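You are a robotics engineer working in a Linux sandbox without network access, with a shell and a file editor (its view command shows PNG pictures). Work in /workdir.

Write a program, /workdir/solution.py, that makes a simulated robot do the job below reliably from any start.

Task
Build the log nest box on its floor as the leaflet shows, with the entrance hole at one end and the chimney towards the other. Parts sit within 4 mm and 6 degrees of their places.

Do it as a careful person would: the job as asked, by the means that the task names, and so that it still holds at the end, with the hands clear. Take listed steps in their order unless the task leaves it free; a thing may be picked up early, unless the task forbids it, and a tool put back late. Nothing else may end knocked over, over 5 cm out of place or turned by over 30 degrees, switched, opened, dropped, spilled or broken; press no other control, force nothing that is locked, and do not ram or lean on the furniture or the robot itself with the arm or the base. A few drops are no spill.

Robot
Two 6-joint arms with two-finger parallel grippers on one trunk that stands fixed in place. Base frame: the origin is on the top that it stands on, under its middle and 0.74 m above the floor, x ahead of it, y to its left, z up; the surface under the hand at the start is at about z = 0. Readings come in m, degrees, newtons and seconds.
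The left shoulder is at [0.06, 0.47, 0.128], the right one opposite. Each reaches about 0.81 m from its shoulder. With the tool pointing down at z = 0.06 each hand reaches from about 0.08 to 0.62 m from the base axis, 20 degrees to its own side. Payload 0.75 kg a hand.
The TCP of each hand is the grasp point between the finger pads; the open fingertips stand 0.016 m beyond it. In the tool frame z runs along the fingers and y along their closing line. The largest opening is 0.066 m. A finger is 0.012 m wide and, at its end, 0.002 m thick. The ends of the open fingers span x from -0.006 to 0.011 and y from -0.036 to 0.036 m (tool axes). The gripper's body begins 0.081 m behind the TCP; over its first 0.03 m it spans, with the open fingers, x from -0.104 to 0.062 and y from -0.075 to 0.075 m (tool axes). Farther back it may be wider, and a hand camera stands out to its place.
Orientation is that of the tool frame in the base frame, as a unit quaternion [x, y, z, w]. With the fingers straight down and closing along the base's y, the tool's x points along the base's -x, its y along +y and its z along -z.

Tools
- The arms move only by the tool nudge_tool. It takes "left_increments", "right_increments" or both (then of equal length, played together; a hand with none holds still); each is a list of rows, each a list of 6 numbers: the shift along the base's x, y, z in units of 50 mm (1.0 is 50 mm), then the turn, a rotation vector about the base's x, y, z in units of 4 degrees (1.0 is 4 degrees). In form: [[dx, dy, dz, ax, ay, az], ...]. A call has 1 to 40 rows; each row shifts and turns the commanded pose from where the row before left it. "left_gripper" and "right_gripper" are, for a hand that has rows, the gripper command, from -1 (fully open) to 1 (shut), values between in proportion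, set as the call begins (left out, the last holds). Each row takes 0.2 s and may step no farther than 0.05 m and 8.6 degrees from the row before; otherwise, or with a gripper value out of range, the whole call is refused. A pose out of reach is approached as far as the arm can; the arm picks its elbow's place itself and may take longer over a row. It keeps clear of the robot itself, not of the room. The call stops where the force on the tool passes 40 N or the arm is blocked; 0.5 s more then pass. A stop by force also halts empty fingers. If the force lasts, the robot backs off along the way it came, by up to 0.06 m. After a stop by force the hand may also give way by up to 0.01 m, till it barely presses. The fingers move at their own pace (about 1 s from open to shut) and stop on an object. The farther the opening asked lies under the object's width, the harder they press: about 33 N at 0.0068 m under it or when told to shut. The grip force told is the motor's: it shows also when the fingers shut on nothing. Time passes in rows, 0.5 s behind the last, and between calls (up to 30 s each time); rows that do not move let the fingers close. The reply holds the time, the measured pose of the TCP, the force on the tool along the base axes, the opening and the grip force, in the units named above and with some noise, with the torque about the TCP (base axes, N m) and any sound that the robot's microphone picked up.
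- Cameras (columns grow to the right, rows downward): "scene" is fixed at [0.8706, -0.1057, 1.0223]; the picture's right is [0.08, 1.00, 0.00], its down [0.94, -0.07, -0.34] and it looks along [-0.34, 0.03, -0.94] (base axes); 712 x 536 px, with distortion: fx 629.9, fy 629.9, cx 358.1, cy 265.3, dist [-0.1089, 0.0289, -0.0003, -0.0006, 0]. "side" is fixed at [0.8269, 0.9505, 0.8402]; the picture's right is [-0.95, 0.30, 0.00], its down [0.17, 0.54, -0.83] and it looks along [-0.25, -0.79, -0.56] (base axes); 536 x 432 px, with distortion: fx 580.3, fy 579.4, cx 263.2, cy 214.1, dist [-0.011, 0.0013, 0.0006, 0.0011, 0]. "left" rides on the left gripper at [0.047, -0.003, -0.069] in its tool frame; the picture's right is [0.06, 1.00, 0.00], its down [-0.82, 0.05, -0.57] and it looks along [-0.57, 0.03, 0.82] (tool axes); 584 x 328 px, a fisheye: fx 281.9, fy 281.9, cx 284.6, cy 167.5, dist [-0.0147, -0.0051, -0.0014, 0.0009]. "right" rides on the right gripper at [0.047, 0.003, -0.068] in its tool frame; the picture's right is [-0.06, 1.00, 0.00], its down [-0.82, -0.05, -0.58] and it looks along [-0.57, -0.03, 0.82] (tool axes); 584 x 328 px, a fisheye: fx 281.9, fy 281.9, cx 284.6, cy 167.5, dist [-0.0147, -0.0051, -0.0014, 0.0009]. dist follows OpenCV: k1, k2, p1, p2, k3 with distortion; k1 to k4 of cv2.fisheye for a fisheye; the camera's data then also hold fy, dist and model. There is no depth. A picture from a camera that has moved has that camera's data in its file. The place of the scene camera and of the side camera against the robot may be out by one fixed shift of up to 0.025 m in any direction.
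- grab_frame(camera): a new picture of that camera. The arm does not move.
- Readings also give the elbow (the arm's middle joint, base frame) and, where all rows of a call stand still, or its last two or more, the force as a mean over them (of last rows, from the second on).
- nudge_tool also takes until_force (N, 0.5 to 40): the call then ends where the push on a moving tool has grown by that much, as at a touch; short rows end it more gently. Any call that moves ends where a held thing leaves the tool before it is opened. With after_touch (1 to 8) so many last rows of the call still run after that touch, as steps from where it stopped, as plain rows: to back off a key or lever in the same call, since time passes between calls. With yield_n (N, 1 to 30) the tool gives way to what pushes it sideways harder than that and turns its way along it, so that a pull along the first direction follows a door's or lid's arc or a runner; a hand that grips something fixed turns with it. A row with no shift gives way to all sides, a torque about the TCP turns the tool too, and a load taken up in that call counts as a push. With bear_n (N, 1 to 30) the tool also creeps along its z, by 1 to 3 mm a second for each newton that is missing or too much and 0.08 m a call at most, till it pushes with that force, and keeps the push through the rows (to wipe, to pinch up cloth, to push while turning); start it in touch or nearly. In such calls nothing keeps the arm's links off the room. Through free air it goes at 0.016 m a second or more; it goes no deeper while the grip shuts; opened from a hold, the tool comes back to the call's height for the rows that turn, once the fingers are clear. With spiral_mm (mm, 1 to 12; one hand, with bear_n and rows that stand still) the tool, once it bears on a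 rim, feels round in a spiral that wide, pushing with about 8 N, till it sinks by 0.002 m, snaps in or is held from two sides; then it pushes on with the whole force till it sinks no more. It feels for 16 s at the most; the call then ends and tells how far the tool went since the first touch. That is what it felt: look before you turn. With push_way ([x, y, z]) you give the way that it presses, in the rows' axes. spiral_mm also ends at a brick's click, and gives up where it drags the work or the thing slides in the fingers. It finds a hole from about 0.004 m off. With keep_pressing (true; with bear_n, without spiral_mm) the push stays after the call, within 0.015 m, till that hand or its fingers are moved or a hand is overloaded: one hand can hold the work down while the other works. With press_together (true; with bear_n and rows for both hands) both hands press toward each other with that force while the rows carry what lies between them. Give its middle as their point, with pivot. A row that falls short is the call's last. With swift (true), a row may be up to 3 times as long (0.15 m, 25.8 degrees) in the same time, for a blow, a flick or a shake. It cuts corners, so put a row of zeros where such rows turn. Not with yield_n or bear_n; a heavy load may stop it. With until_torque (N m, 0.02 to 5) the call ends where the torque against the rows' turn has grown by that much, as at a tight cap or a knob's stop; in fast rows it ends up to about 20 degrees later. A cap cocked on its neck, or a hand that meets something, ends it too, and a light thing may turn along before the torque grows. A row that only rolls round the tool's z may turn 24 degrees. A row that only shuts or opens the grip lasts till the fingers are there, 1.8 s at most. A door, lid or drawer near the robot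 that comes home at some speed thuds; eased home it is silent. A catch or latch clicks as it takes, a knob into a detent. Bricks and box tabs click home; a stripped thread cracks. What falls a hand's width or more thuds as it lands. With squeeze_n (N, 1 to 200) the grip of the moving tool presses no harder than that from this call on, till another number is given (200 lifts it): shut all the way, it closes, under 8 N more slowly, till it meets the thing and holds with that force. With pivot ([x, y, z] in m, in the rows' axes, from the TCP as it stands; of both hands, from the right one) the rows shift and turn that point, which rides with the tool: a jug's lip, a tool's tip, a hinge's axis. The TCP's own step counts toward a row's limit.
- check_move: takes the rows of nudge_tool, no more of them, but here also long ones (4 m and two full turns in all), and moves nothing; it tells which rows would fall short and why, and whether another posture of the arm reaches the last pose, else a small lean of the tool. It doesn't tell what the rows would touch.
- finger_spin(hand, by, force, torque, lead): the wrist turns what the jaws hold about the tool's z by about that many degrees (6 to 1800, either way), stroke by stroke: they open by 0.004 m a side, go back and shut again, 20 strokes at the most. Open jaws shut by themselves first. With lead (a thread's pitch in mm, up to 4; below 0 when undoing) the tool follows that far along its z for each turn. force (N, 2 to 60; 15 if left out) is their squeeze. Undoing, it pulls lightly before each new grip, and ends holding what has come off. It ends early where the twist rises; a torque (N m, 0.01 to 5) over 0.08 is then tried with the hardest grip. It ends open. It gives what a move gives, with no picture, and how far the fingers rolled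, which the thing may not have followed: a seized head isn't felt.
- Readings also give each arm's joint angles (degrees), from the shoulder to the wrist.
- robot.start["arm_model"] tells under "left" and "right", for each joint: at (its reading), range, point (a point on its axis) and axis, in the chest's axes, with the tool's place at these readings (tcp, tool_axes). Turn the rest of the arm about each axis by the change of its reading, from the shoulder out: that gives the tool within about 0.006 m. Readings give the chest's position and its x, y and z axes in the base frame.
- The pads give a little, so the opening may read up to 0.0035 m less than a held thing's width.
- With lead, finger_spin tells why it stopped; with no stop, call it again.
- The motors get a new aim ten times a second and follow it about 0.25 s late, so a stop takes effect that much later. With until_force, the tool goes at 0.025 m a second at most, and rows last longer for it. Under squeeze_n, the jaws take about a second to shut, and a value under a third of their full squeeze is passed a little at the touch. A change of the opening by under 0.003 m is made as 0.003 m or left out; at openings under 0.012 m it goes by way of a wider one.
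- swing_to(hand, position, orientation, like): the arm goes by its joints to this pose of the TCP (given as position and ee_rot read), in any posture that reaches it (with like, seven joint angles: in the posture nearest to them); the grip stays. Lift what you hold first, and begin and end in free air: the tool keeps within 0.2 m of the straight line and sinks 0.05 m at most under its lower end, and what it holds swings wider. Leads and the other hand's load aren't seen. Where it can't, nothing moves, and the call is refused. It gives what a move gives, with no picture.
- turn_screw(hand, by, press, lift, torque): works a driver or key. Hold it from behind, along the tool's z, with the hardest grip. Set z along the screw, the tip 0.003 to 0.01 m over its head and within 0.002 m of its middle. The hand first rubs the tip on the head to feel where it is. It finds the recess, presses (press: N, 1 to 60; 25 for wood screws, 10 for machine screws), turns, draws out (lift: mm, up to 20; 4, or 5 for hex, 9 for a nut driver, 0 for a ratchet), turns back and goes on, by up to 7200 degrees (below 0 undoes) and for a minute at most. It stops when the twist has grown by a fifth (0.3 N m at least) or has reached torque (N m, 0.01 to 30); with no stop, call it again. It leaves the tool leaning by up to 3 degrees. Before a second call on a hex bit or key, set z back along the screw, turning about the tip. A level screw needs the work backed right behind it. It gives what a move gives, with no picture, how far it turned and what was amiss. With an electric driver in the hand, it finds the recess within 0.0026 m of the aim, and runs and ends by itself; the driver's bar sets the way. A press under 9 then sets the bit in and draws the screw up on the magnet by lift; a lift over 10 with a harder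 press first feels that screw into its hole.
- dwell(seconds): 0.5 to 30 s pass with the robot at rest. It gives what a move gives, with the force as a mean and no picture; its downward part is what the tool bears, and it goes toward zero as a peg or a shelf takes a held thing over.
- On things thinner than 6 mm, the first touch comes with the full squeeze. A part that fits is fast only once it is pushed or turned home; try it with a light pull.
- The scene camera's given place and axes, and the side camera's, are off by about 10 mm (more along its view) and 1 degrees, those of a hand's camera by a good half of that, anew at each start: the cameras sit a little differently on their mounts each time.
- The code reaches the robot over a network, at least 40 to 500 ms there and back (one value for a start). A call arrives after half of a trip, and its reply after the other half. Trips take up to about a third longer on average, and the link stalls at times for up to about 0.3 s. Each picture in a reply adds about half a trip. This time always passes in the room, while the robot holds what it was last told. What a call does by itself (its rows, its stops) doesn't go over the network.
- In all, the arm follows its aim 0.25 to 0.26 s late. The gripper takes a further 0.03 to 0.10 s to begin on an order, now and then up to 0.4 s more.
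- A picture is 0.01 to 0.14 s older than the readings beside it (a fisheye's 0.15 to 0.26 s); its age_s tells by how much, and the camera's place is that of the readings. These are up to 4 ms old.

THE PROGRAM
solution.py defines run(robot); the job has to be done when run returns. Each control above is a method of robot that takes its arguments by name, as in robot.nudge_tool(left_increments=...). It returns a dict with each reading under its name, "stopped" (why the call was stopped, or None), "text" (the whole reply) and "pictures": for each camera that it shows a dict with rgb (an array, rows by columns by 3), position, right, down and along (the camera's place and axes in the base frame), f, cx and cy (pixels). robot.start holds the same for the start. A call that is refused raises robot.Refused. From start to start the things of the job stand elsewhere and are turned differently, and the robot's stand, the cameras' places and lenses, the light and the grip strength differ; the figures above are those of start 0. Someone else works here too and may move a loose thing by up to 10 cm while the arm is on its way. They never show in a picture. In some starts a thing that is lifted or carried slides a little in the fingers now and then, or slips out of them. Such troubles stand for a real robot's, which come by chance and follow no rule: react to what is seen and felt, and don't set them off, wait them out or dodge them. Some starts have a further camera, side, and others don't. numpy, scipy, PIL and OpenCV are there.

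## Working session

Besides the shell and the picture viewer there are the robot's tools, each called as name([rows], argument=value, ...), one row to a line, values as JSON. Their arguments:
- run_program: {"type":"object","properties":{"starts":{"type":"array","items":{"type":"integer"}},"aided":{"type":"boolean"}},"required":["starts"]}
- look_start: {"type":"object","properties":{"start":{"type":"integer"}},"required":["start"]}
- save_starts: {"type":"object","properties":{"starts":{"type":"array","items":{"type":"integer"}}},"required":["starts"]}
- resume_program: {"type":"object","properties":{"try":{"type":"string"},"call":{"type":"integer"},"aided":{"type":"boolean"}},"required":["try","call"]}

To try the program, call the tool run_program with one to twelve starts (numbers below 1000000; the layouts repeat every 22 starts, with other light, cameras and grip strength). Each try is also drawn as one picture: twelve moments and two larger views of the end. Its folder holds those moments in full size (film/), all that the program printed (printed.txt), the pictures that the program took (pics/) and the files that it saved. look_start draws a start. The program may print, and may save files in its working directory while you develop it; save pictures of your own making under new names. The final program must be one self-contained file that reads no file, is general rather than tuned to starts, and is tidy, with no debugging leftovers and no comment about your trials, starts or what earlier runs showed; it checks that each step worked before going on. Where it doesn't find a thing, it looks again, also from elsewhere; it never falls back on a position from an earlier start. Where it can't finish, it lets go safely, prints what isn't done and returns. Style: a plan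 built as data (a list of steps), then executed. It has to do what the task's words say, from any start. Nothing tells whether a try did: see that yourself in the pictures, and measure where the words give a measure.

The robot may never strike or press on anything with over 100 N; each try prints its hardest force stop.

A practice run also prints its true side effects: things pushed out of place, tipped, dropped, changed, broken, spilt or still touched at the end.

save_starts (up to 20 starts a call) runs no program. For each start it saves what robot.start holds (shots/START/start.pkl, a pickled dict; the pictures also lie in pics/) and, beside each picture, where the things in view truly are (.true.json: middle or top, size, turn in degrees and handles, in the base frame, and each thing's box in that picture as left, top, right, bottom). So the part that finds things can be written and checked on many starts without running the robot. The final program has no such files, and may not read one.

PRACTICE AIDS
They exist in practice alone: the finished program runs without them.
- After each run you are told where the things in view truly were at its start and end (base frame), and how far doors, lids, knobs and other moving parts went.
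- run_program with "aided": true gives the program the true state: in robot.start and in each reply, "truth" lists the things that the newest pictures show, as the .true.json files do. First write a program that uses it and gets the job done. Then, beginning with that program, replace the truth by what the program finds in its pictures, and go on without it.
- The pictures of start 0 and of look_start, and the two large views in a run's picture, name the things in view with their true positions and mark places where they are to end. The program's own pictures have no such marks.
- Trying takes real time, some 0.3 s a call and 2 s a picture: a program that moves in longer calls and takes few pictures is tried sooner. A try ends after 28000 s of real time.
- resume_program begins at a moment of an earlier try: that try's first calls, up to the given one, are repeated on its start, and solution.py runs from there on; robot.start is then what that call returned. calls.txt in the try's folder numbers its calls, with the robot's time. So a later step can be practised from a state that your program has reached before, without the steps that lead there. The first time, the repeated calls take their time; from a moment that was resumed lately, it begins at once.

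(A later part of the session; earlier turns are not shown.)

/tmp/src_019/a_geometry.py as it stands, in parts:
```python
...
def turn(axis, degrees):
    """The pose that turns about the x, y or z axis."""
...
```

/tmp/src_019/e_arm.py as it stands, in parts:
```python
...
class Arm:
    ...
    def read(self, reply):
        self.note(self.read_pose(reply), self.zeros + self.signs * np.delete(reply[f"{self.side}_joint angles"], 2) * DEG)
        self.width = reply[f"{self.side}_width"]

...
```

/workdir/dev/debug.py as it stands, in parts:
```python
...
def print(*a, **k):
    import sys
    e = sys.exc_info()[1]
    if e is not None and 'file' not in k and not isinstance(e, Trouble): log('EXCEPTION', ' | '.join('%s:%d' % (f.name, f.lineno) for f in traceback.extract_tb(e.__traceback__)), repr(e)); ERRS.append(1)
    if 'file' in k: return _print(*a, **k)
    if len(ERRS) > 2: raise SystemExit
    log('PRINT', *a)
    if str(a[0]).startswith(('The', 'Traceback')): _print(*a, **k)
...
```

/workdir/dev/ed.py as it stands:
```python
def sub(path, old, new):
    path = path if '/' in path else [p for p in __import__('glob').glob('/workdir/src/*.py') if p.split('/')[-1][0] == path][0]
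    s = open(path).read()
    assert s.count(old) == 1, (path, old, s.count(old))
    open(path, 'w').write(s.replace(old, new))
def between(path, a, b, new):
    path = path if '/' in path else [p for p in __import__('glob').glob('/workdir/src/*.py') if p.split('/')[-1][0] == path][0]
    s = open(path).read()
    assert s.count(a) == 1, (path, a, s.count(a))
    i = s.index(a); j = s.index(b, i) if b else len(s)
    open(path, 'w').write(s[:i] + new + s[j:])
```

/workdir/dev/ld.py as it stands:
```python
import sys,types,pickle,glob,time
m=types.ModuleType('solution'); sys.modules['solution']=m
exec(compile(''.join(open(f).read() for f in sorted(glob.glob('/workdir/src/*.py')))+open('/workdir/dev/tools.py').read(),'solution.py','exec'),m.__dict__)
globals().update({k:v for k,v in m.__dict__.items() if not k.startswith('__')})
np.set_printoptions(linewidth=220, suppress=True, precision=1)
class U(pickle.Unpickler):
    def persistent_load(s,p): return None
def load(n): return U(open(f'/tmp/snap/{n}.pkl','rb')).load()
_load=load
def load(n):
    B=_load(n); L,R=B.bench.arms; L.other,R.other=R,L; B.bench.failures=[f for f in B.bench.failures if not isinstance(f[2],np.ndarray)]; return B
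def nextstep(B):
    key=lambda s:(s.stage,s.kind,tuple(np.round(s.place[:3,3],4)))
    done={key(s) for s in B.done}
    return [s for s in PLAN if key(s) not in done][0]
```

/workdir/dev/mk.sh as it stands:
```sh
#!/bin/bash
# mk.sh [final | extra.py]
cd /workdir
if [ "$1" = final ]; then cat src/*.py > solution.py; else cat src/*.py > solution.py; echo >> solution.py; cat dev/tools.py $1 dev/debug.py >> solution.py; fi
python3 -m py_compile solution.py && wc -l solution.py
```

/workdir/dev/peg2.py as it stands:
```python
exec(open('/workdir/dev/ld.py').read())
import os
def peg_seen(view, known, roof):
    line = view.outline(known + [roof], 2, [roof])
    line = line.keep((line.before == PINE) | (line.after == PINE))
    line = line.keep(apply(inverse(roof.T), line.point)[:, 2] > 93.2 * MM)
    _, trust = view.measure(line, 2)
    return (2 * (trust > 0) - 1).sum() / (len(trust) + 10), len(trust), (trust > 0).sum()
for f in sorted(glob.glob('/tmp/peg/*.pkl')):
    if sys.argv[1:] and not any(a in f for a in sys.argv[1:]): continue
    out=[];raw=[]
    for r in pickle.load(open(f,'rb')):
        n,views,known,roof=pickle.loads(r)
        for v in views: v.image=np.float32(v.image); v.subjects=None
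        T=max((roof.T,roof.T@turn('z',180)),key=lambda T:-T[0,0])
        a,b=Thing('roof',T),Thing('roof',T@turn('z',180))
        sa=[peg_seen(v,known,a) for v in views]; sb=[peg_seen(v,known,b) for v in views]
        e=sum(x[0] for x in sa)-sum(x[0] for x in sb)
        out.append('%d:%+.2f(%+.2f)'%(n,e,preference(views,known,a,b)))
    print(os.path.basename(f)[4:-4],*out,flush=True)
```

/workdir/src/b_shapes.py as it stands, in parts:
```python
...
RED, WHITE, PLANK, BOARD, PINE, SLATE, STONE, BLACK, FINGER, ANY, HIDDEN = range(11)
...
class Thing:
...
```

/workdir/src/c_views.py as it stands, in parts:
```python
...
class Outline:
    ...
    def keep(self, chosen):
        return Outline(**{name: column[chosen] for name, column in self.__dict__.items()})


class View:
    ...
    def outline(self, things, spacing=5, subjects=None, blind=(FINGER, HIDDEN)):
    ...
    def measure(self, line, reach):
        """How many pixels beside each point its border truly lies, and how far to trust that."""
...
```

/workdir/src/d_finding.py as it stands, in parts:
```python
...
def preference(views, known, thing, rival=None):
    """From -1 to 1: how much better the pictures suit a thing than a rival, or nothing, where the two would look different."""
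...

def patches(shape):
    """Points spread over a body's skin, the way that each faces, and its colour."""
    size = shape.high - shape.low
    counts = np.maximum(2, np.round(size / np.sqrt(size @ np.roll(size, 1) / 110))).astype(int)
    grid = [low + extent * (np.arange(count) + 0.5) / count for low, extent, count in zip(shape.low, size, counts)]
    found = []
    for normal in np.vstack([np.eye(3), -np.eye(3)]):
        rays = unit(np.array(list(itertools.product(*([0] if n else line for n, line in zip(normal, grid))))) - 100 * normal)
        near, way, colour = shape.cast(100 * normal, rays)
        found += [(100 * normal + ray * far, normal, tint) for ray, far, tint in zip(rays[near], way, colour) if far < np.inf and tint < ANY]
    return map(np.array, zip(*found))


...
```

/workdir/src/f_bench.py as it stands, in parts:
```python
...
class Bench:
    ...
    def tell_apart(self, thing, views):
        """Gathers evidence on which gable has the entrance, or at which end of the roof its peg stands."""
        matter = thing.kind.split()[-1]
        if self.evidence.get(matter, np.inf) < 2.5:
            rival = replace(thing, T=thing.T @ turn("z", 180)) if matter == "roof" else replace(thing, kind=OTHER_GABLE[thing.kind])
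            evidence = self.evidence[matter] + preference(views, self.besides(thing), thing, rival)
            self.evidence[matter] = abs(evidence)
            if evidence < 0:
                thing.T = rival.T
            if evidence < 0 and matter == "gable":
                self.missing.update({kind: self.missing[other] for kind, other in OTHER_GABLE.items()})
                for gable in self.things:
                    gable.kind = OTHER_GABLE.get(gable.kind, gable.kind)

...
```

```bash
cd /workdir; export OMP_NUM_THREADS=1; python3 dev/peg2.py | cut -c1-1100
```

```text
start100 13:+0.00(+0.00) 13:-0.86(-0.38) 13:-1.43(-0.48) 13:-0.74(-0.32)
start101 14:+0.27(+0.12) 14:+0.00(+0.00) 14:+0.66(+0.07) 14:+1.22(+0.35) 14:+1.22(+0.36)
start102 14:+0.00(+0.00) 14:+0.86(+0.39) 14:+0.74(+0.44) 14:+1.20(+0.23)
start103 13:+0.57(+0.08) 13:+0.67(+0.34) 13:+1.43(+0.34) 13:+0.52(+0.24)
start104 13:+0.32(+0.16) 13:+0.82(+0.35) 13:+1.16(+0.40) 13:+0.51(+0.33)
start105 13:+0.24(+0.30) 13:+0.00(+0.00) 13:+0.75(+0.27) 13:+0.70(+0.32) 13:+0.29(+0.36)
start106 13:+0.37(+0.29) 13:+0.63(+0.25) 13:+1.24(+0.47) 13:+1.33(+0.40)
start107 13:+0.22(+0.26) 13:+0.11(+0.01) 13:+1.31(+0.53) 13:+0.42(+0.34) 24:+0.00(+0.00) 30:+0.00(+0.00) 37:+0.00(+0.00) 42:+0.00(+0.00) 46:+0.00(+0.00) 55:+0.00(+0.00) 59:-0.06(+0.10) 61:+0.56(+0.14) 65:+0.00(+0.04) 70:+0.00(+0.00) 74:+0.00(-0.00) 78:+0.00(+0.00) 86:+0.00(+0.00) 91:+0.00(+0.00) 137:+0.00(+0.00) 144:+0.04(+0.15) 147:+0.33(+0.15) 150:+0.08(+0.15) 164:+0.30(-0.04) 168:+0.38(+0.03) 172:+0.60(+0.02) 177:+0.36(+0.02) 219:+0.00(+0.00) 223:+0.00(+0.00) 227:+0.00(+0.00) 231:+0.00(+0.00) 236:+0.00(-0.02) 288:+0.00(+0.00) 292:+0.00(+0.00) 296:+0.00(+0.00) 301:+0.00(+0.00) 305:+0.00(+0.00) 310:+0.00(+0.00) 323:+0.00(+0.10) 327:+0.00(+0.06) 331:-0.23(+0.07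) 336:+0.09(+0.07) 340:-0.27(+0.08) 344:-0.31(+0.05) 348:-0.31(+0.06) 353:-0.30(+0.03) 368:+0.00(+0.00) 372:+0.00(+0.00) 381:-0.23(+0.06) 408:+0.00(+0.00) 423:+0.00(+0.00) 427:+0.00(+0.00) 431:+0.00(+0.00) 435:+0.00(+0.00) 439:+0.00(+0.00) 444:+0.00(+0.00) 461:+0.62(+0.15) 466:+0.62(+0.16) 470:+0.62(+0.14) 474:+0.62(+0.18) 478:+0.62(+0.15) 483:+0.62(+0.19) 497:+0.50(+0.25) 501:+0.00(+0.00) 505:+0.00(+0.00) 510:+0.58(+0.28) 513:
start108 13:+0.76(+0.34) 13:+0.83(+0.34) 13:+1.04(+0.42) 13:+1.13(+0.52)
start109 13:+0.41(+0.27) 13:+0.81(+0.36) 13:+1.40(+0.46) 13:+0.46(+0.34)
start110 13:+0.37(+0.29) 13:+0.36(+0.10) 13:+1.24(+0.56) 13:+0.46(+0.33)
start111 13:+0.41(+0.20) 13:+0.67(+0.18) 13:+1.24(+0.32) 13:+0.94(+0.16)
start112 14:+0.85(+0.40) 14:+0.00(+0.00) 14:+0.59(+0.11) 14:+1.38(+0.37) 14:+1.10(+0.34)
start113 13:+0.61(+0.26) 13:+0.23(-0.03) 13:+1.48(+0.44) 13:+0.57(+0.37)
start114 13:+0.53(+0.21) 13:+0.70(+0.08) 13:+1.20(+0.29) 13:+1.40(+0.41) 24:+0.00(+0.00) 30:+0.71(+0.35) 36:+1.48(+0.25) 40:+0.00(+0.00) 45:+0.72(+0.39) 49:+0.73(+0.25) 51:+0.78(+0.35) 59:+0.72(+0.40) 63:+0.00(+0.00) 67:+0.00(+0.00) 69:+0.00(+0.00) 76:-0.39(+0.09) 81:+0.00(+0.00) 85:+0.00(+0.00) 94:+0.00(-0.00) 97:+0.75(+0.33) 102:+0.72(+0.40) 105:+0.71(+0.33) 111:+1.50(+0.28) 115:+0.00(+0.00) 120:+0.71(+0.41) 124:+0.84(+0.23) 126:+0.73(+0.33) 134:+0.71(+0.40) 138:+0.00(+0.00) 142:+0.00(+0.00) 144:+0.00(+0.00) 147:-0.14(-0.01) 149:-0.14(+0.02) 158:+0.83(+0.19) 162:+0.25(+0.17) 166:+0.61(+0.17) 171:+0.28(+0.16) 174:+0.77(+0.32) 179:+0.75(+0.41) 182:+0.75(+0.33) 188:+1.49(+0.30) 192:+0.00(+0.00) 197:+0.73(+0.42) 201:+0.76(+0.27) 203:+0.78(+0.41) 211:+0.72(+0.33) 215:+0.00(+0.00) 219:+0.00(+0.00) 248:+0.76(+0.40) 253:+0.75(+0.32) 256:+0.73(+0.39) 262:+1.64(+0.28) 266:+0.00(+0.00) 271:+0.76(+0.41) 275:+0.84(+0.31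) 277:+0.72(+0.35) 285:+0.76(+0.42) 289:+0.00(+0.00) 293:+0.00(+0.00) 327:+0.86(+0.19) 331:+0.76(+0.19) 335:+0.95(+0.18) 340:+0.86(+0.19) 343:+0.74(+0.41) 348:+0.71(+0.40) 351:+0
start115 13:+0.62(+0.21) 13:+0.69(+0.24) 13:+1.58(+0.47) 13:+1.13(+0.47)
start116 13:+0.51(+0.18) 13:+0.76(+0.39) 13:+1.22(+0.30) 13:+1.46(+0.39)
start117 13:+0.37(+0.25) 13:+0.17(+0.00) 13:+1.30(+0.42) 13:+1.33(+0.27)
start118 14:+0.62(+0.41) 14:+0.00(+0.00) 14:+0.76(+0.36) 14:+1.11(+0.34) 14:+0.56(+0.32)
start119 14:+0.51(+0.14) 14:+0.76(+0.43) 14:+1.25(+0.39) 14:+0.62(+0.16)
start120 13:+0.37(+0.17) 13:+0.50(+0.02) 13:+1.30(+0.42) 13:+0.54(+0.31)
start121 13:+0.27(+0.16) 13:+0.00(+0.00) 13:+0.47(+0.06) 13:+1.24(+0.43) 13:+1.13(+0.37)
start133 13:+0.51(+0.30) 13:+0.77(+0.39) 13:+1.23(+0.47) 13:+1.05(+0.24)
start134 13:+1.08(+0.40) 13:+0.00(+0.00) 13:+0.85(+0.36) 13:+1.32(+0.50) 13:+1.13(+0.49) 28:-0.19(+0.14) 30:-0.17(+0.01) 34:-0.03(+0.12) 51:-0.17(+0.02) 53:-0.31(+0.03) 63:+0.00(+0.00) 67:+0.00(+0.00) 71:+0.00(+0.00) 92:+0.00(+0.00) 96:+0.00(+0.00) 101:-0.17(+0.03) 117:+0.00(+0.00) 121:+0.00(+0.00) 125:+0.00(+0.00) 134:-0.17(+0.13) 150:-0.30(-0.10) 155:+0.10(+0.10) 159:+0.56(+0.11) 164:+0.08(+0.03) 167:+0.29(+0.00) 170:+0.00(+0.00) 174:+0.09(+0.01) 179:+0.00(+0.00) 183:+0.00(+0.00) 192:+0.00(+0.00) 221:+0.00(+0.00) 234:+0.00(+0.00) 247:+0.00(+0.00) 262:-0.38(-0.00) 266:-0.20(-0.02) 270:-0.38(+0.03) 275:-0.23(-0.11) 293:+0.00(+0.00) 310:+0.00(+0.00) 342:+0.00(+0.00) 346:+0.00(+0.00) 350:+0.00(+0.00) 355:+0.00(+0.00) 369:+0.00(+0.00) 373:+0.00(+0.00) 387:+0.21(+0.20) 399:-0.17(+0.14) 404:+0.00(+0.00) 420:+0.38(+0.21) 425:+0.29(+0.18) 429:+0.00(+0.00) 433:+0.00(+0.00) 438:+0.30(+0.19) 441:+0.00(+0.00) 449:+0.00(+0.00) 452:+0.63(+0.23) 456:+0.62(+0.20) 461:+0.60(+0.13) 471:+0.00(+0.00) 478:+0.00(+0.00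) 482:+0.00(+0.00) 491:+0.23(+0.07) 494:+0.29(+0.17) 506:+0.00(+0.00) 510:+0.00(+0.00) 5
start135 13:+0.41(+0.26) 13:+0.82(+0.28) 13:+1.26(+0.35) 13:+0.53(+0.30)
start136 14:+0.32(+0.20) 14:+0.00(+0.00) 14:+0.79(+0.27) 14:+1.22(+0.40) 14:+1.28(+0.41) 25:+0.00(+0.00) 42:+0.00(+0.00) 56:+0.00(+0.00) 59:+0.09(-0.01) 61:-0.46(-0.01) 66:+0.00(+0.00) 71:+0.38(+0.12) 75:+0.47(+0.12) 79:+0.47(+0.24) 87:+0.47(+0.15) 92:+0.12(-0.01) 139:+0.00(+0.00) 143:+0.00(+0.00) 156:+0.52(+0.14) 160:+0.43(+0.17) 164:+0.52(+0.17) 168:+0.00(+0.00) 174:-0.50(-0.19) 178:-0.23(-0.14) 182:+0.08(+0.01) 188:-0.12(-0.05) 193:-0.40(-0.24) 224:-0.12(-0.01) 227:+0.00(+0.00) 233:+0.00(-0.01) 238:+0.23(+0.12) 242:+0.50(+0.25) 246:+0.00(+0.00) 251:-0.37(-0.18) 322:+0.41(+0.15) 326:+0.32(+0.14) 330:+0.41(+0.15) 335:+0.26(+0.15) 354:+0.00(+0.00) 358:+0.00(+0.00) 412:+0.40(+0.25) 416:+0.62(+0.13) 420:+0.62(+0.22) 424:+0.62(+0.25) 429:+0.04(-0.04) 470:+0.00(-0.00) 474:+0.00(+0.00) 478:+0.00(+0.00) 492:-0.14(+0.02) 496:+0.52(+0.10) 500:+0.44(+0.14) 507:+0.33(+0.15) 512:+0.44(+0.14) 516:+0.00(+0.00) 518:+0.00(+0.00) 522:+0.00(+0.00) 525:+0.00(+0.00) 528:+0.09(+0.00) 531:+0.09(+0.00) 535:+0.09(+0.00) 542:+0.00(+0.00) 563:+0.12(+0.03) 565:-0.09(-0.03) 570:+0.38(+0.23) 574:+0.46(+0.26) 57
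start137 13:+0.71(+0.18) 13:+0.86(+0.21) 13:+1.39(+0.48) 13:+0.51(+0.36)
start138 13:+0.46(+0.30) 13:+0.57(+0.15) 13:+1.23(+0.52) 13:+0.49(+0.29)
start139 13:+0.46(+0.27) 13:+0.77(+0.22) 13:+1.46(+0.55) 13:+1.21(+0.44)
start140 14:+0.51(+0.19) 14:+0.00(+0.00) 14:+0.69(+0.08) 14:+1.09(+0.32) 14:+1.17(+0.32)
start141 13:+0.37(+0.24) 13:+0.77(+0.29) 13:+1.46(+0.44) 13:+0.44(+0.36) 24:+0.00(+0.00) 28:+0.00(+0.00) 34:+0.00(+0.00) 39:+0.00(+0.00) 43:+0.00(+0.00) 58:+0.00(+0.00) 61:+0.00(+0.00) 63:+0.16(-0.03) 72:+0.19(+0.09) 76:+0.32(+0.08) 80:+0.09(+0.11) 85:-0.22(-0.06) 135:+0.00(+0.00) 139:+0.00(+0.00) 152:+0.60(+0.14) 156:+0.52(+0.14) 160:+0.24(+0.16) 165:+0.52(+0.14) 195:+0.04(+0.00) 197:+0.00(+0.00) 201:-0.08(-0.05) 206:+0.04(+0.04) 210:-0.08(-0.06) 214:+0.00(+0.00) 219:-0.06(-0.03) 261:+0.00(+0.00) 296:+0.27(+0.10) 300:+0.42(+0.13) 304:+0.27(+0.13) 309:+0.50(+0.11) 326:+0.00(+0.00) 330:+0.00(+0.00) 334:+0.00(+0.00) 338:+0.00(+0.00) 343:+0.00(+0.00) 346:+1.60(+0.33) 360:+0.10(-0.05) 365:+0.00(+0.00) 374:+0.04(+0.09) 387:+0.00(+0.00) 400:+0.00(+0.00) 413:+0.11(+0.02) 417:-0.22(+0.03) 421:+0.11(+0.03) 436:-0.31(+0.02) 440:+0.38(+0.16) 444:+0.33(+0.18) 448:+0.11(+0.17) 453:+0.22(+0.16) 457:+0.00(+0.00) 468:+0.33(+0.10) 472:+0.33(+0.10) 476:+0.33(+0.08) 480:+0.33(+0.10) 485:+0.20(+0.08) 500:+0.65(+0.21) 504:+0.27(+0.09) 508:+0.12(+0.10) 513:+0.51(+0.27) 516:+0.00(+0.00) 518:+0.00(+0.00) 52
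start142 13:+0.51(-0.25) 13:+0.47(+0.00) 13:+1.36(+0.10) 13:+1.41(+0.08) 24:+0.00(+0.00) 28:+0.00(+0.00) 34:+0.00(+0.00) 89:+0.00(+0.00) 99:+0.51(+0.09) 104:+0.32(+0.10) 108:+0.32(+0.10) 116:+0.47(+0.14) 121:+0.68(+0.01) 162:+0.00(+0.00) 164:+0.00(+0.00) 174:+0.00(+0.00) 178:+0.00(+0.00) 182:+0.00(+0.00) 187:+0.00(+0.00) 291:+0.00(+0.00) 305:+0.00(+0.00) 309:+0.00(+0.00) 313:+0.00(+0.00) 318:+0.00(+0.00) 332:+0.00(+0.00) 336:+0.00(+0.00) 340:+0.00(+0.00) 344:+0.00(+0.00) 348:+0.00(+0.00) 352:+0.00(+0.00) 357:-0.36(-0.12) 373:+0.00(+0.00) 386:+0.00(+0.00) 399:+0.00(+0.00) 424:+0.00(+0.00) 435:+0.00(+0.00) 440:+0.00(+0.00) 455:+0.00(+0.00) 477:+0.00(+0.00) 481:+0.00(+0.00) 485:+0.00(+0.00) 491:+0.00(+0.00) 495:+0.00(+0.00) 499:+0.00(+0.00) 504:+0.00(+0.00) 507:+0.00(+0.00) 512:+0.00(+0.00) 519:+0.00(+0.00) 524:+0.62(+0.23) 528:+0.62(+0.22) 532:+0.62(+0.20) 539:+0.62(+0.16) 544:+0.54(+0.21) 564:+0.57(+0.14) 568:+0.12(+0.07) 572:+0.00(+0.00) 576:+0.00(+0.00) 580:+0.00(+0.00) 584:+0.00(+0.00) 589:+0.74(+0.18) 592:+0.00(+0.00) 594:+0.00(+0.00) 598:+0.57(+0.08) 605:-0.08(+0.09) 612:+0.00(+0
start143 13:+0.38(+0.26) 13:+0.00(+0.00) 13:+0.00(+0.00) 13:+1.07(+0.46) 13:+1.23(+0.47)
```

```bash
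cd /workdir; export OMP_NUM_THREADS=1; python3 - <<'EOF'
s=open('dev/peg2.py').read()
i=s.index('def peg_seen'); j=s.index('for f in sorted')
s=s[:i]+'''def peg_seen(view, known, roof):
    line = view.outline([roof], 2)
    line = line.keep(((line.before == PINE) | (line.after == PINE)) & (line.before != ANY) & (line.after != ANY))
    _, trust = view.measure(line, 2)
    return (2 * (trust > 0) - 1).sum() / (len(trust) + 10), len(trust), (trust > 0).sum()
'''+s[j:]
s=s.replace("out.append('%d:%+.2f(%+.2f)'%(n,e,preference(views,known,a,b)))","out+=['%d:%+.1f'%(n,e)]*bool(abs(e)>.05)")
open('dev/peg2.py','w').write(s)
EOF
python3 dev/peg2.py | cut -c1-800
```

```text
start100 13:-0.9 13:-1.4 13:-1.0
start101 14:+0.4 14:+0.7 14:+1.2 14:+1.1
start102 14:+0.9 14:+0.7 14:+0.7
start103 13:+0.6 13:+0.7 13:+1.4 13:+1.2
start104 13:+0.4 13:+0.8 13:+1.5 13:+1.1
start105 13:+0.2 13:+0.8 13:+0.7 13:-0.2
start106 13:+0.5 13:+0.6 13:+1.5 13:+1.2
start107 13:+0.4 13:+0.1 13:+1.5 13:+1.2 144:+0.4 147:+0.4 150:+0.4 164:-0.4 168:+0.1 172:+0.2 177:+0.1 323:-0.2 327:-0.2 331:-0.3 336:-0.3 340:-0.1 344:-0.3 348:-0.1 353:-0.2 381:-0.2 461:+0.3 466:+0.3 470:+0.3 474:+0.3 478:+0.3 483:+0.3 497:+0.3 510:+0.5 546:+0.6 551:+0.2 576:+0.6 605:+0.7 608:+1.5 610:+1.5
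start108 13:+0.8 13:+0.8 13:+1.0 13:+1.3
start109 13:+0.4 13:+0.8 13:+1.4 13:+1.1
start110 13:+0.5 13:+0.4 13:+1.5 13:+1.2
start111 13:+0.5 13:+0.7 13:+1.4 13:+0.9
start112 14:+0.8 14:+0.6 14:+1.4 14:+1.0
start113 13:+0.5 13:+0.2 13:+1.5 13:+1.2
start114 13:+0.6 13:+0.7 13:+1.2 13:+1.6 30:+0.7 36:+1.5 45:+0.7 49:+0.7 51:+0.8 59:+0.7 76:-0.5 97:+0.7 102:+0.7 105:+0.7 111:+1.5 120:+0.7 124:+0.8 126:+0.7 134:+0.7 147:-0.2 149:-0.2 174:+0.8 179:+0.7 182:+0.7 188:+1.5 197:+0.7 201:+0.8 203:+0.8 211:+0.7 248:+0.8 253:+0.8 256:+0.7 262:+1.6 271:+0.8 275:+0.8 277:+0.7 285:+0.8 343:+0.7 348:+0.7 351:+0.7 357:+1.6 366:+0.8 370:+0.7 372:+0.7 380:+0.7 418:+0.7 423:+0.7 426:+0.7 432:+1.5 441:+0.7 445:+0.8 447:+0.8 455:+0.7 492:+0.7 497:+0.7 500:+0.7 506:+1.5 515:+0.8 519:+0.8 521:+0.7 529:+0.8 566:+0.7 572:+0.7 578:+1.5 587:+0.8 591:+0.8 593:+0.8 601:+0.7 623:+0.2 639:-0.1 648:+0.2 651:+0.8 656:+0.7 659:+0.7 665:+1.5 674:+0.7 678:+0.7 680:+0.7 688:+0.8 709:-0.2 713:-0.2 717:-0.2 729:-0.1 734:-0.2 737:+0.8 742:+0.8 745:+0.7 751:+1.4 760:+0.7 76
start115 13:+0.5 13:+0.7 13:+1.6 13:+1.2
start116 13:+0.5 13:+0.8 13:+1.2 13:+1.5
start117 13:+0.5 13:+0.2 13:+1.5 13:+1.2
start118 14:+0.6 14:+0.8 14:+1.1 14:+0.6
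start119 14:+0.5 14:+0.8 14:+1.3 14:+0.7
start120 13:+0.5 13:+0.5 13:+1.5 13:+1.1
start121 13:+0.4 13:+0.5 13:+1.2 13:+1.2
start133 13:+0.6 13:+0.8 13:+1.2 13:+1.0
start134 13:+1.0 13:+0.8 13:+1.3 13:+1.2 28:-0.2 30:-0.2 34:-0.3 53:-0.3 101:-0.1 134:-0.2 150:-0.2 159:+0.1 262:-0.2 266:-0.2 270:-0.2 275:-0.2 387:+0.3 399:-0.2 420:+0.2 425:+0.2 452:+0.6 456:+0.6 461:+0.6 491:+0.2 562:+1.6 565:+1.6
start135 13:+0.5 13:+0.8 13:+1.4 13:+1.2
start136 14:+0.6 14:+0.8 14:+1.2 14:+1.1 61:-0.3 75:+0.2 79:+0.2 87:+0.2 156:+0.2 160:+0.2 164:+0.2 174:-0.2 178:-0.2 182:-0.1 188:-0.1 193:-0.2 238:+0.2 242:+0.2 251:-0.2 412:+0.2 416:+0.2 420:+0.2 424:+0.2 470:+0.3 474:+0.3 478:+0.3 492:-0.3 496:-0.3 528:+0.1 531:+0.1 535:+0.1 570:+0.1 578:+0.3 582:+0.3 586:+0.3 590:+0.3 595:-0.1 631:+0.6 652:+0.6 655:+1.4 657:+1.5
start137 13:+0.6 13:+0.9 13:+1.6 13:+1.2
start138 13:+0.5 13:+0.6 13:+1.4 13:+1.0
start139 13:+0.5 13:+0.8 13:+1.5 13:+1.1
start140 14:+0.6 14:+0.7 14:+1.1 14:+1.1
start141 13:+0.4 13:+0.8 13:+1.5 13:+1.2 63:-0.2 76:-0.1 80:-0.1 206:-0.1 210:-0.1 219:-0.1 296:-0.1 300:-0.1 304:-0.1 309:+0.2 346:+1.6 360:+0.2 374:+0.2 413:+0.3 417:+0.2 421:+0.3 436:-0.3 440:-0.3 468:+0.3 472:+0.3 476:+0.3 480:+0.3 485:+0.1 500:+0.3 504:+0.4 508:+0.3 513:+0.4 523:+0.2 530:+0.1 550:+0.4 579:+0.2 582:+1.6 584:+1.3
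start142 13:+0.6 13:+0.5 13:+1.3 13:+1.4 104:-0.1 108:-0.1 116:-0.1 121:+0.2 357:-0.2 524:+0.3 528:+0.3 532:+0.3 539:+0.3 544:+0.3 564:+0.2 568:+0.2 589:+0.6 605:+0.2 625:+0.3 632:+0.2 636:+0.4 640:+0.2 645:+0.3 666:+0.2 669:+1.7 671:+1.3
start143 13:+0.5 13:+1.1 13:+1.2
```

```bash
cd /workdir; cat > /tmp/e3.py <<'EOF'
exec(open('/workdir/dev/ed.py').read())
sub('d', '''def patches(shape):
''', '''def peg_shows(view, roof):
    """From -1 to 1: whether the picture shows the outline of a roof's peg against that roof."""
    line = view.outline([roof], 2)
    line = line.keep(((line.before == PINE) | (line.after == PINE)) & (line.before != ANY) & (line.after != ANY))
    _, trust = view.measure(line, 2)
    return np.where(trust > 0, 1, -1).sum() / (len(trust) + 25)


def patches(shape):
''')
sub('f', """            self.evidence[matter] = abs(evidence)
""", """            if matter == "roof":
                evidence += sum(peg_shows(view, thing) - peg_shows(view, rival) for view in views)
            self.evidence[matter] = abs(evidence)
""")
EOF
python3 /tmp/e3.py; dev/mk.sh; export OMP_NUM_THREADS=1; cat > /tmp/q.py <<'EOF'
exec(open('/workdir/dev/ld.py').read())
import os
for f in sorted(glob.glob('/tmp/peg/*.pkl')):
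    tot=0; late=[]
    for r in pickle.load(open(f,'rb')):
        n,views,known,roof=pickle.loads(r)
        for v in views: v.image=np.float32(v.image)
        T=max((roof.T,roof.T@turn('z',180)),key=lambda T:-T[0,0]); a,b=Thing('roof',T),Thing('roof',T@turn('z',180))
        e=preference(views,known,a,b)+sum(peg_shows(v,a)-peg_shows(v,b) for v in views)
        if n<20: tot+=e
        else: late.append(e)
    c=np.cumsum(late); print(os.path.basename(f)[9:-4],'%.1f'%tot,*(['worst later run %.1f'%(c-np.maximum.accumulate(c)).min(),'last %.1f'%late[-1]] if late else []),end=' | ',flush=True)
EOF
python3 /tmp/q.py; awk 'length>140{print FILENAME": "FNR": "length}' src/*.py
```

```text
2373 solution.py
100 -3.6 | 101 3.2 | 102 2.7 | 103 3.8 | 104 3.9 | 105 2.3 | 106 4.0 | 107 3.3 worst later run -0.3 last 1.3 | 108 4.6 | 109 4.1 | 110 3.6 | 111 3.2 | 112 4.0 | 113 3.3 | 114 4.0 worst later run -0.2 last 1.2 | 115 4.2 | 116 4.0 | 117 3.2 | 118 3.7 | 119 3.4 | 120 3.3 | 121 3.3 | 133 3.9 | 134 4.8 worst later run -0.4 last 2.0 | 135 4.0 | 136 3.9 worst later run -0.9 last 1.5 | 137 4.3 | 138 3.6 | 139 4.1 | 140 3.3 | 141 4.0 worst later run -0.3 last 1.4 | 142 2.5 worst later run -0.2 last 1.2 | 143 3.1 | src/d_finding.py: 137: 141
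src/d_finding.py: 172: 146
src/d_finding.py: 233: 142
src/g_routes.py: 125: 142
src/h_job.py: 33: 145
src/h_job.py: 322: 142
src/h_job.py: 354: 145
```

```bash
cd /workdir; awk 'length>120' src/*.py | wc -l; awk 'length>130' src/*.py | wc -l; python3 -m pyflakes --version 2>&1; python3 -m black --version 2>&1; python3 - <<'EOF'
import ast,glob,re,collections
src=''.join(open(f).read() for f in sorted(glob.glob('/workdir/src/*.py')))
t=ast.parse(src); names=collections.Counter(re.findall(r'[A-Za-z_]\w*',src))
for n in ast.walk(t):
    if isinstance(n,(ast.FunctionDef,ast.ClassDef)) and names[n.name]<2: print('unused',n.name)
    if isinstance(n,ast.FunctionDef):
        loads={x.id for x in ast.walk(n) if isinstance(x,ast.Name) and isinstance(x.ctx,ast.Load)}
        for x in ast.walk(n):
            if isinstance(x,ast.Name) and isinstance(x.ctx,ast.Store) and x.id not in loads and x.id!='_': print('unused local',n.name,x.id)
        for a in n.args.args:
            if a.arg not in loads and a.arg!='self': print('unused arg',n.name,a.arg)
for n in t.body:
    if isinstance(n,ast.Assign):
        for x in ast.walk(n.targets[0]):
            if isinstance(x,ast.Name) and names[x.id]<2: print('unused const',x.id)
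for n in ast.walk(t):
    if isinstance(n,ast.Attribute) and isinstance(n.ctx,ast.Store) and names[n.attr]<2: print('unused attr',n.attr)
EOF
awk 'length>120{print FILENAME":"FNR": "$0}' src/*.py | cut -c5- | head -70
```

```text
105
40
python3.13: No module named pyflakes
python3.13: No module named black
unused run
b_shapes.py:60:         self.bounds = np.hstack([self.planes, [np.column_stack([axes, -(corners * MM @ axes.T).max(0)]) for _, corners in pieces]])
b_shapes.py:76:         return np.column_stack([a + share[:, None] * (b - a), same, count + 1, np.minimum(share, 1 - share) * length, share])
b_shapes.py:112:     finger = [(FINGER, np.array([(8.2, 0, 16), (-2.4, 0, 16), (18.3, 6, -52), (20.7, 32.7, -52), (-27, 6.8, -52), (-27, 24, -52)])),
b_shapes.py:122:         "ridge pole": [(PINE, block(-69, 69, -7.6, 7.6, -7.6, 7.6))] + paired([(PINE, block(69, 77.3, -11.3, 11.3, -7.6, 7.6))], 0),
b_shapes.py:123:         "roof": [(WHITE, block(-90, 90, -14, 14, 69.8, 93.3)), (PINE, block(35.1, 45.3, -5.1, 5.1, 93.3, 112.1))] + paired([
b_shapes.py:125:         "chimney": [(STONE, block(-12.7, 12.7, -12.7, 12.7, -18.3, 18.3)), (BLACK, block(-5.2, 5.2, -5.2, 5.2, -18.4, 18.4))],
c_views.py:10:     lit, shaded = (np.maximum(0, np.maximum(np.log(dark * share + 4) - green, green - np.log(light + 4))) / 0.15 for share in (1, shade))
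c_views.py:11:     misfit = (redder / spread_a) ** 2 + ((bluer - slope * redder) / spread_b) ** 2 + np.minimum(lit ** 2, 2 + shaded ** 2)
c_views.py:74:         flat = [x * scale + 2 * k[2] * x * y + k[3] * (r2 + 2 * x * x), y * scale + k[2] * (r2 + 2 * y * y) + 2 * k[3] * x * y]
c_views.py:110:             parts.append((apply(thing.T, shape.points[k]), shape.tangents[k] @ thing.T[:3, :3].T, np.full(len(k), number)))
c_views.py:129:         stretch = ((self.pixels(line.point + 0.01 * line.side * line.depth[:, None]) - line.pixel) * normal).sum(1) / 0.01
c_views.py:144:         for rgb, own, other in (before, line.before[:, None], line.after[:, None]), (after, line.after[:, None], line.before[:, None]):
c_views.py:183:         self.weakest = eigh(*(part.T @ part + 3 * np.eye(3) for part in (normals[found], normals)), eigvals_only=True)[0]
c_views.py:194:             J[own, columns[item]] = sign * np.hstack([line.pull[own], np.cross(line.point[own] - item.T[:3, 3], line.pull[own])])
c_views.py:243:     """Tries poses that the doubt allows for a camera, or a thing with its riders, ever nearer to the best one so far."""
c_views.py:253:             motion = best_motion(views, [view.outline(things, 5, [item, *riders]) for view in views], colours, stack, blur)
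c_views.py:268:     camera = inverse(best_motion(views, list(outlines(hand @ mount)), [FINGER], motions(np.zeros(3), shifts), 2)) @ hand @ mount
d_finding.py:53:     xs, ys = (np.linspace(a + 4 * MM, b - 4 * MM, int(np.clip((b - a) / (6 * MM), 3, 25)) | 1) for a, b in zip(low[:2], high[:2]))
d_finding.py:63:         groups.append((np.bincount(colours[colours < ANY]).argmax(), False, rim + outward * (12 * MM + (high - low).max() / 60)))
d_finding.py:72:     taken = cv2.resize(np.float32((owner >= 0) & (colour != BOARD) | np.isin(colour, (FINGER, HIDDEN))), tuple(view.size))
d_finding.py:79:             maps[colour, level] = np.pad(free * sample(view.map(colour), pixels) + (1 - free) * 0.2, margin, constant_values=0.2)
d_finding.py:87:             mean = sum(seen_from_above(colour, k)[i:i + len(score), j:j + score.shape[1]] for i, j, k in cells) / len(cells)
d_finding.py:106:     """From -1 to 1: how much better the pictures suit a thing than a rival, or nothing, where the two would look different."""
d_finding.py:113:             (pixels, _, own, _), (_, _, other, _) = (view.render(known + [each] * bool(each), low, high, stride) for each in (thing, rival))
d_finding.py:135:         rays = unit(np.array(list(itertools.product(*([0] if n else line for n, line in zip(normal, grid))))) - 100 * normal)
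d_finding.py:137:         found += [(100 * normal + ray * far, normal, tint) for ray, far, tint in zip(rays[near], way, colour) if far < np.inf and tint < ANY]
d_finding.py:142:     """On a coarse grid: how much better each pixel suits these colours than the known things, and how far off those are."""
d_finding.py:147:         gains[colour] = cv2.GaussianBlur((likeness(rgb, colour, 0.3) - suitability(rgb, expected)) * open_to_view, (0, 0), 0.8)
d_finding.py:157:     return list(view.T[:3, 3] + view.rays(2 * np.column_stack([columns, rows])) * (depth[rows, columns, None] - 25 * MM))
d_finding.py:172:     seeds = [seed for view, (gains, depth) in zip(views, maps) for seed in blots(view, gains[main], depth, np.linalg.norm(shape.high - shape.low))
d_finding.py:181:         i, j = np.clip((levers[..., :2] + at[:, None, :2] - AREA[0, 0]) / CELL + 0.5, 0, np.array(ground.shape) - 1).astype(int).T
d_finding.py:184:         wobble = np.max([np.where(sign * levers[..., k] > 0, gaps, 1).min(1) for k in (0, 1) for sign in (1, -1)], axis=0) + at[:, 2]
d_finding.py:201:         steps = random.normal(size=(len(best), 6)) * scale * np.repeat([MM, DEG], 3) * random.uniform(size=(len(best), 1))
d_finding.py:224:             yield 0.85 * fit(views, known + [thing], [Tie(thing, thing.T, spread(3, 4))], (5, 3, 2, 2), [thing])[thing].share, thing
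d_finding.py:233:         depth = min((other.shape.clearance(apply(inverse(other.T), core), MM) for other in known + found if other.kind != "board"), default=0)
d_finding.py:243:     tried = list(fallen([view], known, kind, board, board.middle, (0.32, 0.62))) if any_way_up and board and kind not in FIXTURES else []
e_arm.py:3: # ---------------------------------------------------------------- an arm: where it truly is, and how to get it elsewhere
e_arm.py:27: ERRORS = np.repeat([2.2 * DEG, 2.2 * DEG, 0.3 * DEG, 0.6 * DEG, 20 * MM, 0.7 * DEG, MM, 0.5 * DEG, 1.2 * MM, 0.3 * DEG], 3)
e_arm.py:60:         self.drag_doubt = np.diag(np.concatenate([[2 * MM] * 3, [0.25 * DEG] * 3, DRIFT, 0.15 * SAG, DRIFT + 0.1 * PLAY]) ** 2)
e_arm.py:207:         self.note(self.read_pose(reply), self.zeros + self.signs * np.delete(reply[f"{self.side}_joint angles"], 2) * DEG)
e_arm.py:228:             path = [self.frames(self.aim + share * (aim - self.aim))[-1] for share in np.cumsum([0, *speed]) / speed.sum()]
e_arm.py:235:         """Takes the readings through these postures, allowing for sag and play. Idle joints rest in the middle of their play."""
e_arm.py:242:             rows += self.rows_to(np.where(self.idle & (way == 0), self.aim, goal - sag + way * play), pace) + [np.zeros(6)]
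e_arm.py:286:         """Brings the tool to that height, from where shoulder and wrist can lower it to a pose. Tells how far it had to go."""
f_bench.py:5: STOCK = {"board": 1, "floor": 1, "roof": 1, "log": 12, "leaflet": 1, "plain gable": 1, "entrance gable": 1, "ridge pole": 1, "chimney": 1}
f_bench.py:75:         """Takes a picture with each of these hands and fits all poses to them. Tells how well each thing is borne out."""
f_bench.py:77:         at_the_box = self.built and any(np.linalg.norm((arm.tool() - self.the("floor").T)[:2, 3]) < 0.12 for arm in arms)
f_bench.py:79:         if any(support[thing].doubtful and support[thing].expected > 30 for thing in self.loose() + [self.the("floor")]):
f_bench.py:84:         """A held thing is tied to its hand's camera, a built one to the part below it, and any other to where it lay."""
f_bench.py:114:             fit(pictures + [from_above], self.things, [*ties.values(), Tie(from_above, from_above.T, spread(3, 0.2))], (4, 3, 2, 2))
f_bench.py:122:         """Searches as far as its tie allows for a thing with all that is built on it. Gives its support if it is found."""
f_bench.py:129:         if support.good and support.share > 0.55 and support.found >= 20 and np.trace(support.doubt[:3, :3]) < (3 * MM) ** 2:
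f_bench.py:164:             rival = replace(thing, T=thing.T @ turn("z", 180)) if matter == "roof" else replace(thing, kind=OTHER_GABLE[thing.kind])
f_bench.py:205:             for found in find(view, self.things, kind, self.missing[kind], self.the("board"), any_way_up) if self.missing[kind] else []:
f_bench.py:214:         support = fit([view], self.things, [Tie(view, view.T, spread(3, 0.2))] + [Tie(t, t.T, spread(1.5, 1)) for t in before], (3, 2))
f_bench.py:219:         if support[floor].poor and self.recapture([view], Tie(floor, floor.T, spread((45, 45, 0.01), (0.01, 0.01, 12))), 30000):
f_bench.py:232:             postures = [] if arm.load else list(self.viewpoints(arm, point, (distance, distance + 0.08), (45, 60, 75), 50 * MM))
f_bench.py:234:                 self.travel(arm, min(postures, key=lambda q: arm.strain(q) + 2 * (arm.tool(q) @ arm.mount)[2, 2]), FULL_WIDTH)
f_bench.py:252:         """Takes a close look at each top part that seems to have left the box, and each thing that is only roughly placed."""
f_bench.py:283:             fit([view], self.things, [Tie(view, view.T, spread(20, 1.2))] + [Tie(t, t.T, t.doubt) for t in self.things], (6, 4, 3, 2, 2))
f_bench.py:291:         """Looks over the arm's side of the board from several postures, to learn where its camera and tool truly are."""
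f_bench.py:293:         end = min((apply(board.T, np.array([0, y, BOARD_TOP])) for y in (-0.33, 0.33)), key=lambda p: np.linalg.norm(p - arm.shoulder))
f_bench.py:298:                 free = sorted(free, key=lambda q: arm.strain(q) - min(np.minimum(np.abs(q - old), 0.8).sum() for old in postures))
f_bench.py:309:         arm.mount = find_mount([(View(picture, self.balance[arm.side]), width) for picture, width in shots], arm.read_mount)
f_bench.py:316:         """How much room the arm and its load have in that posture: from the things, and from the other arm, which is given more."""
f_bench.py:318:         from_things = min(clearance(body[:3] + load, self.lying() + [TABLE], most), 3 * clearance(body[3:], self.lying(), most / 3))
f_bench.py:330:             sight = tool_pose(*point, np.arctan2(away[1], away[0]) / DEG + azimuth, 90 - elevation) @ shift(z=-far) @ turn("z", flip)
f_bench.py:336:         """Postures that lead to the goal: up by the shoulder, across and down, if need be after backing out along the fingers."""
f_bench.py:375:         return min(clearance(arm.body(posture) + arm.cargo(posture), others) for posture in (q, arm.raised(q, -50 * MM)))
g_routes.py:26:             made.append(Grasp(T, squared if cross else T, thickness * MM, (along / off_centre) ** 2 + abs(cross) / 6 + (35 - sight) / 10))
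```

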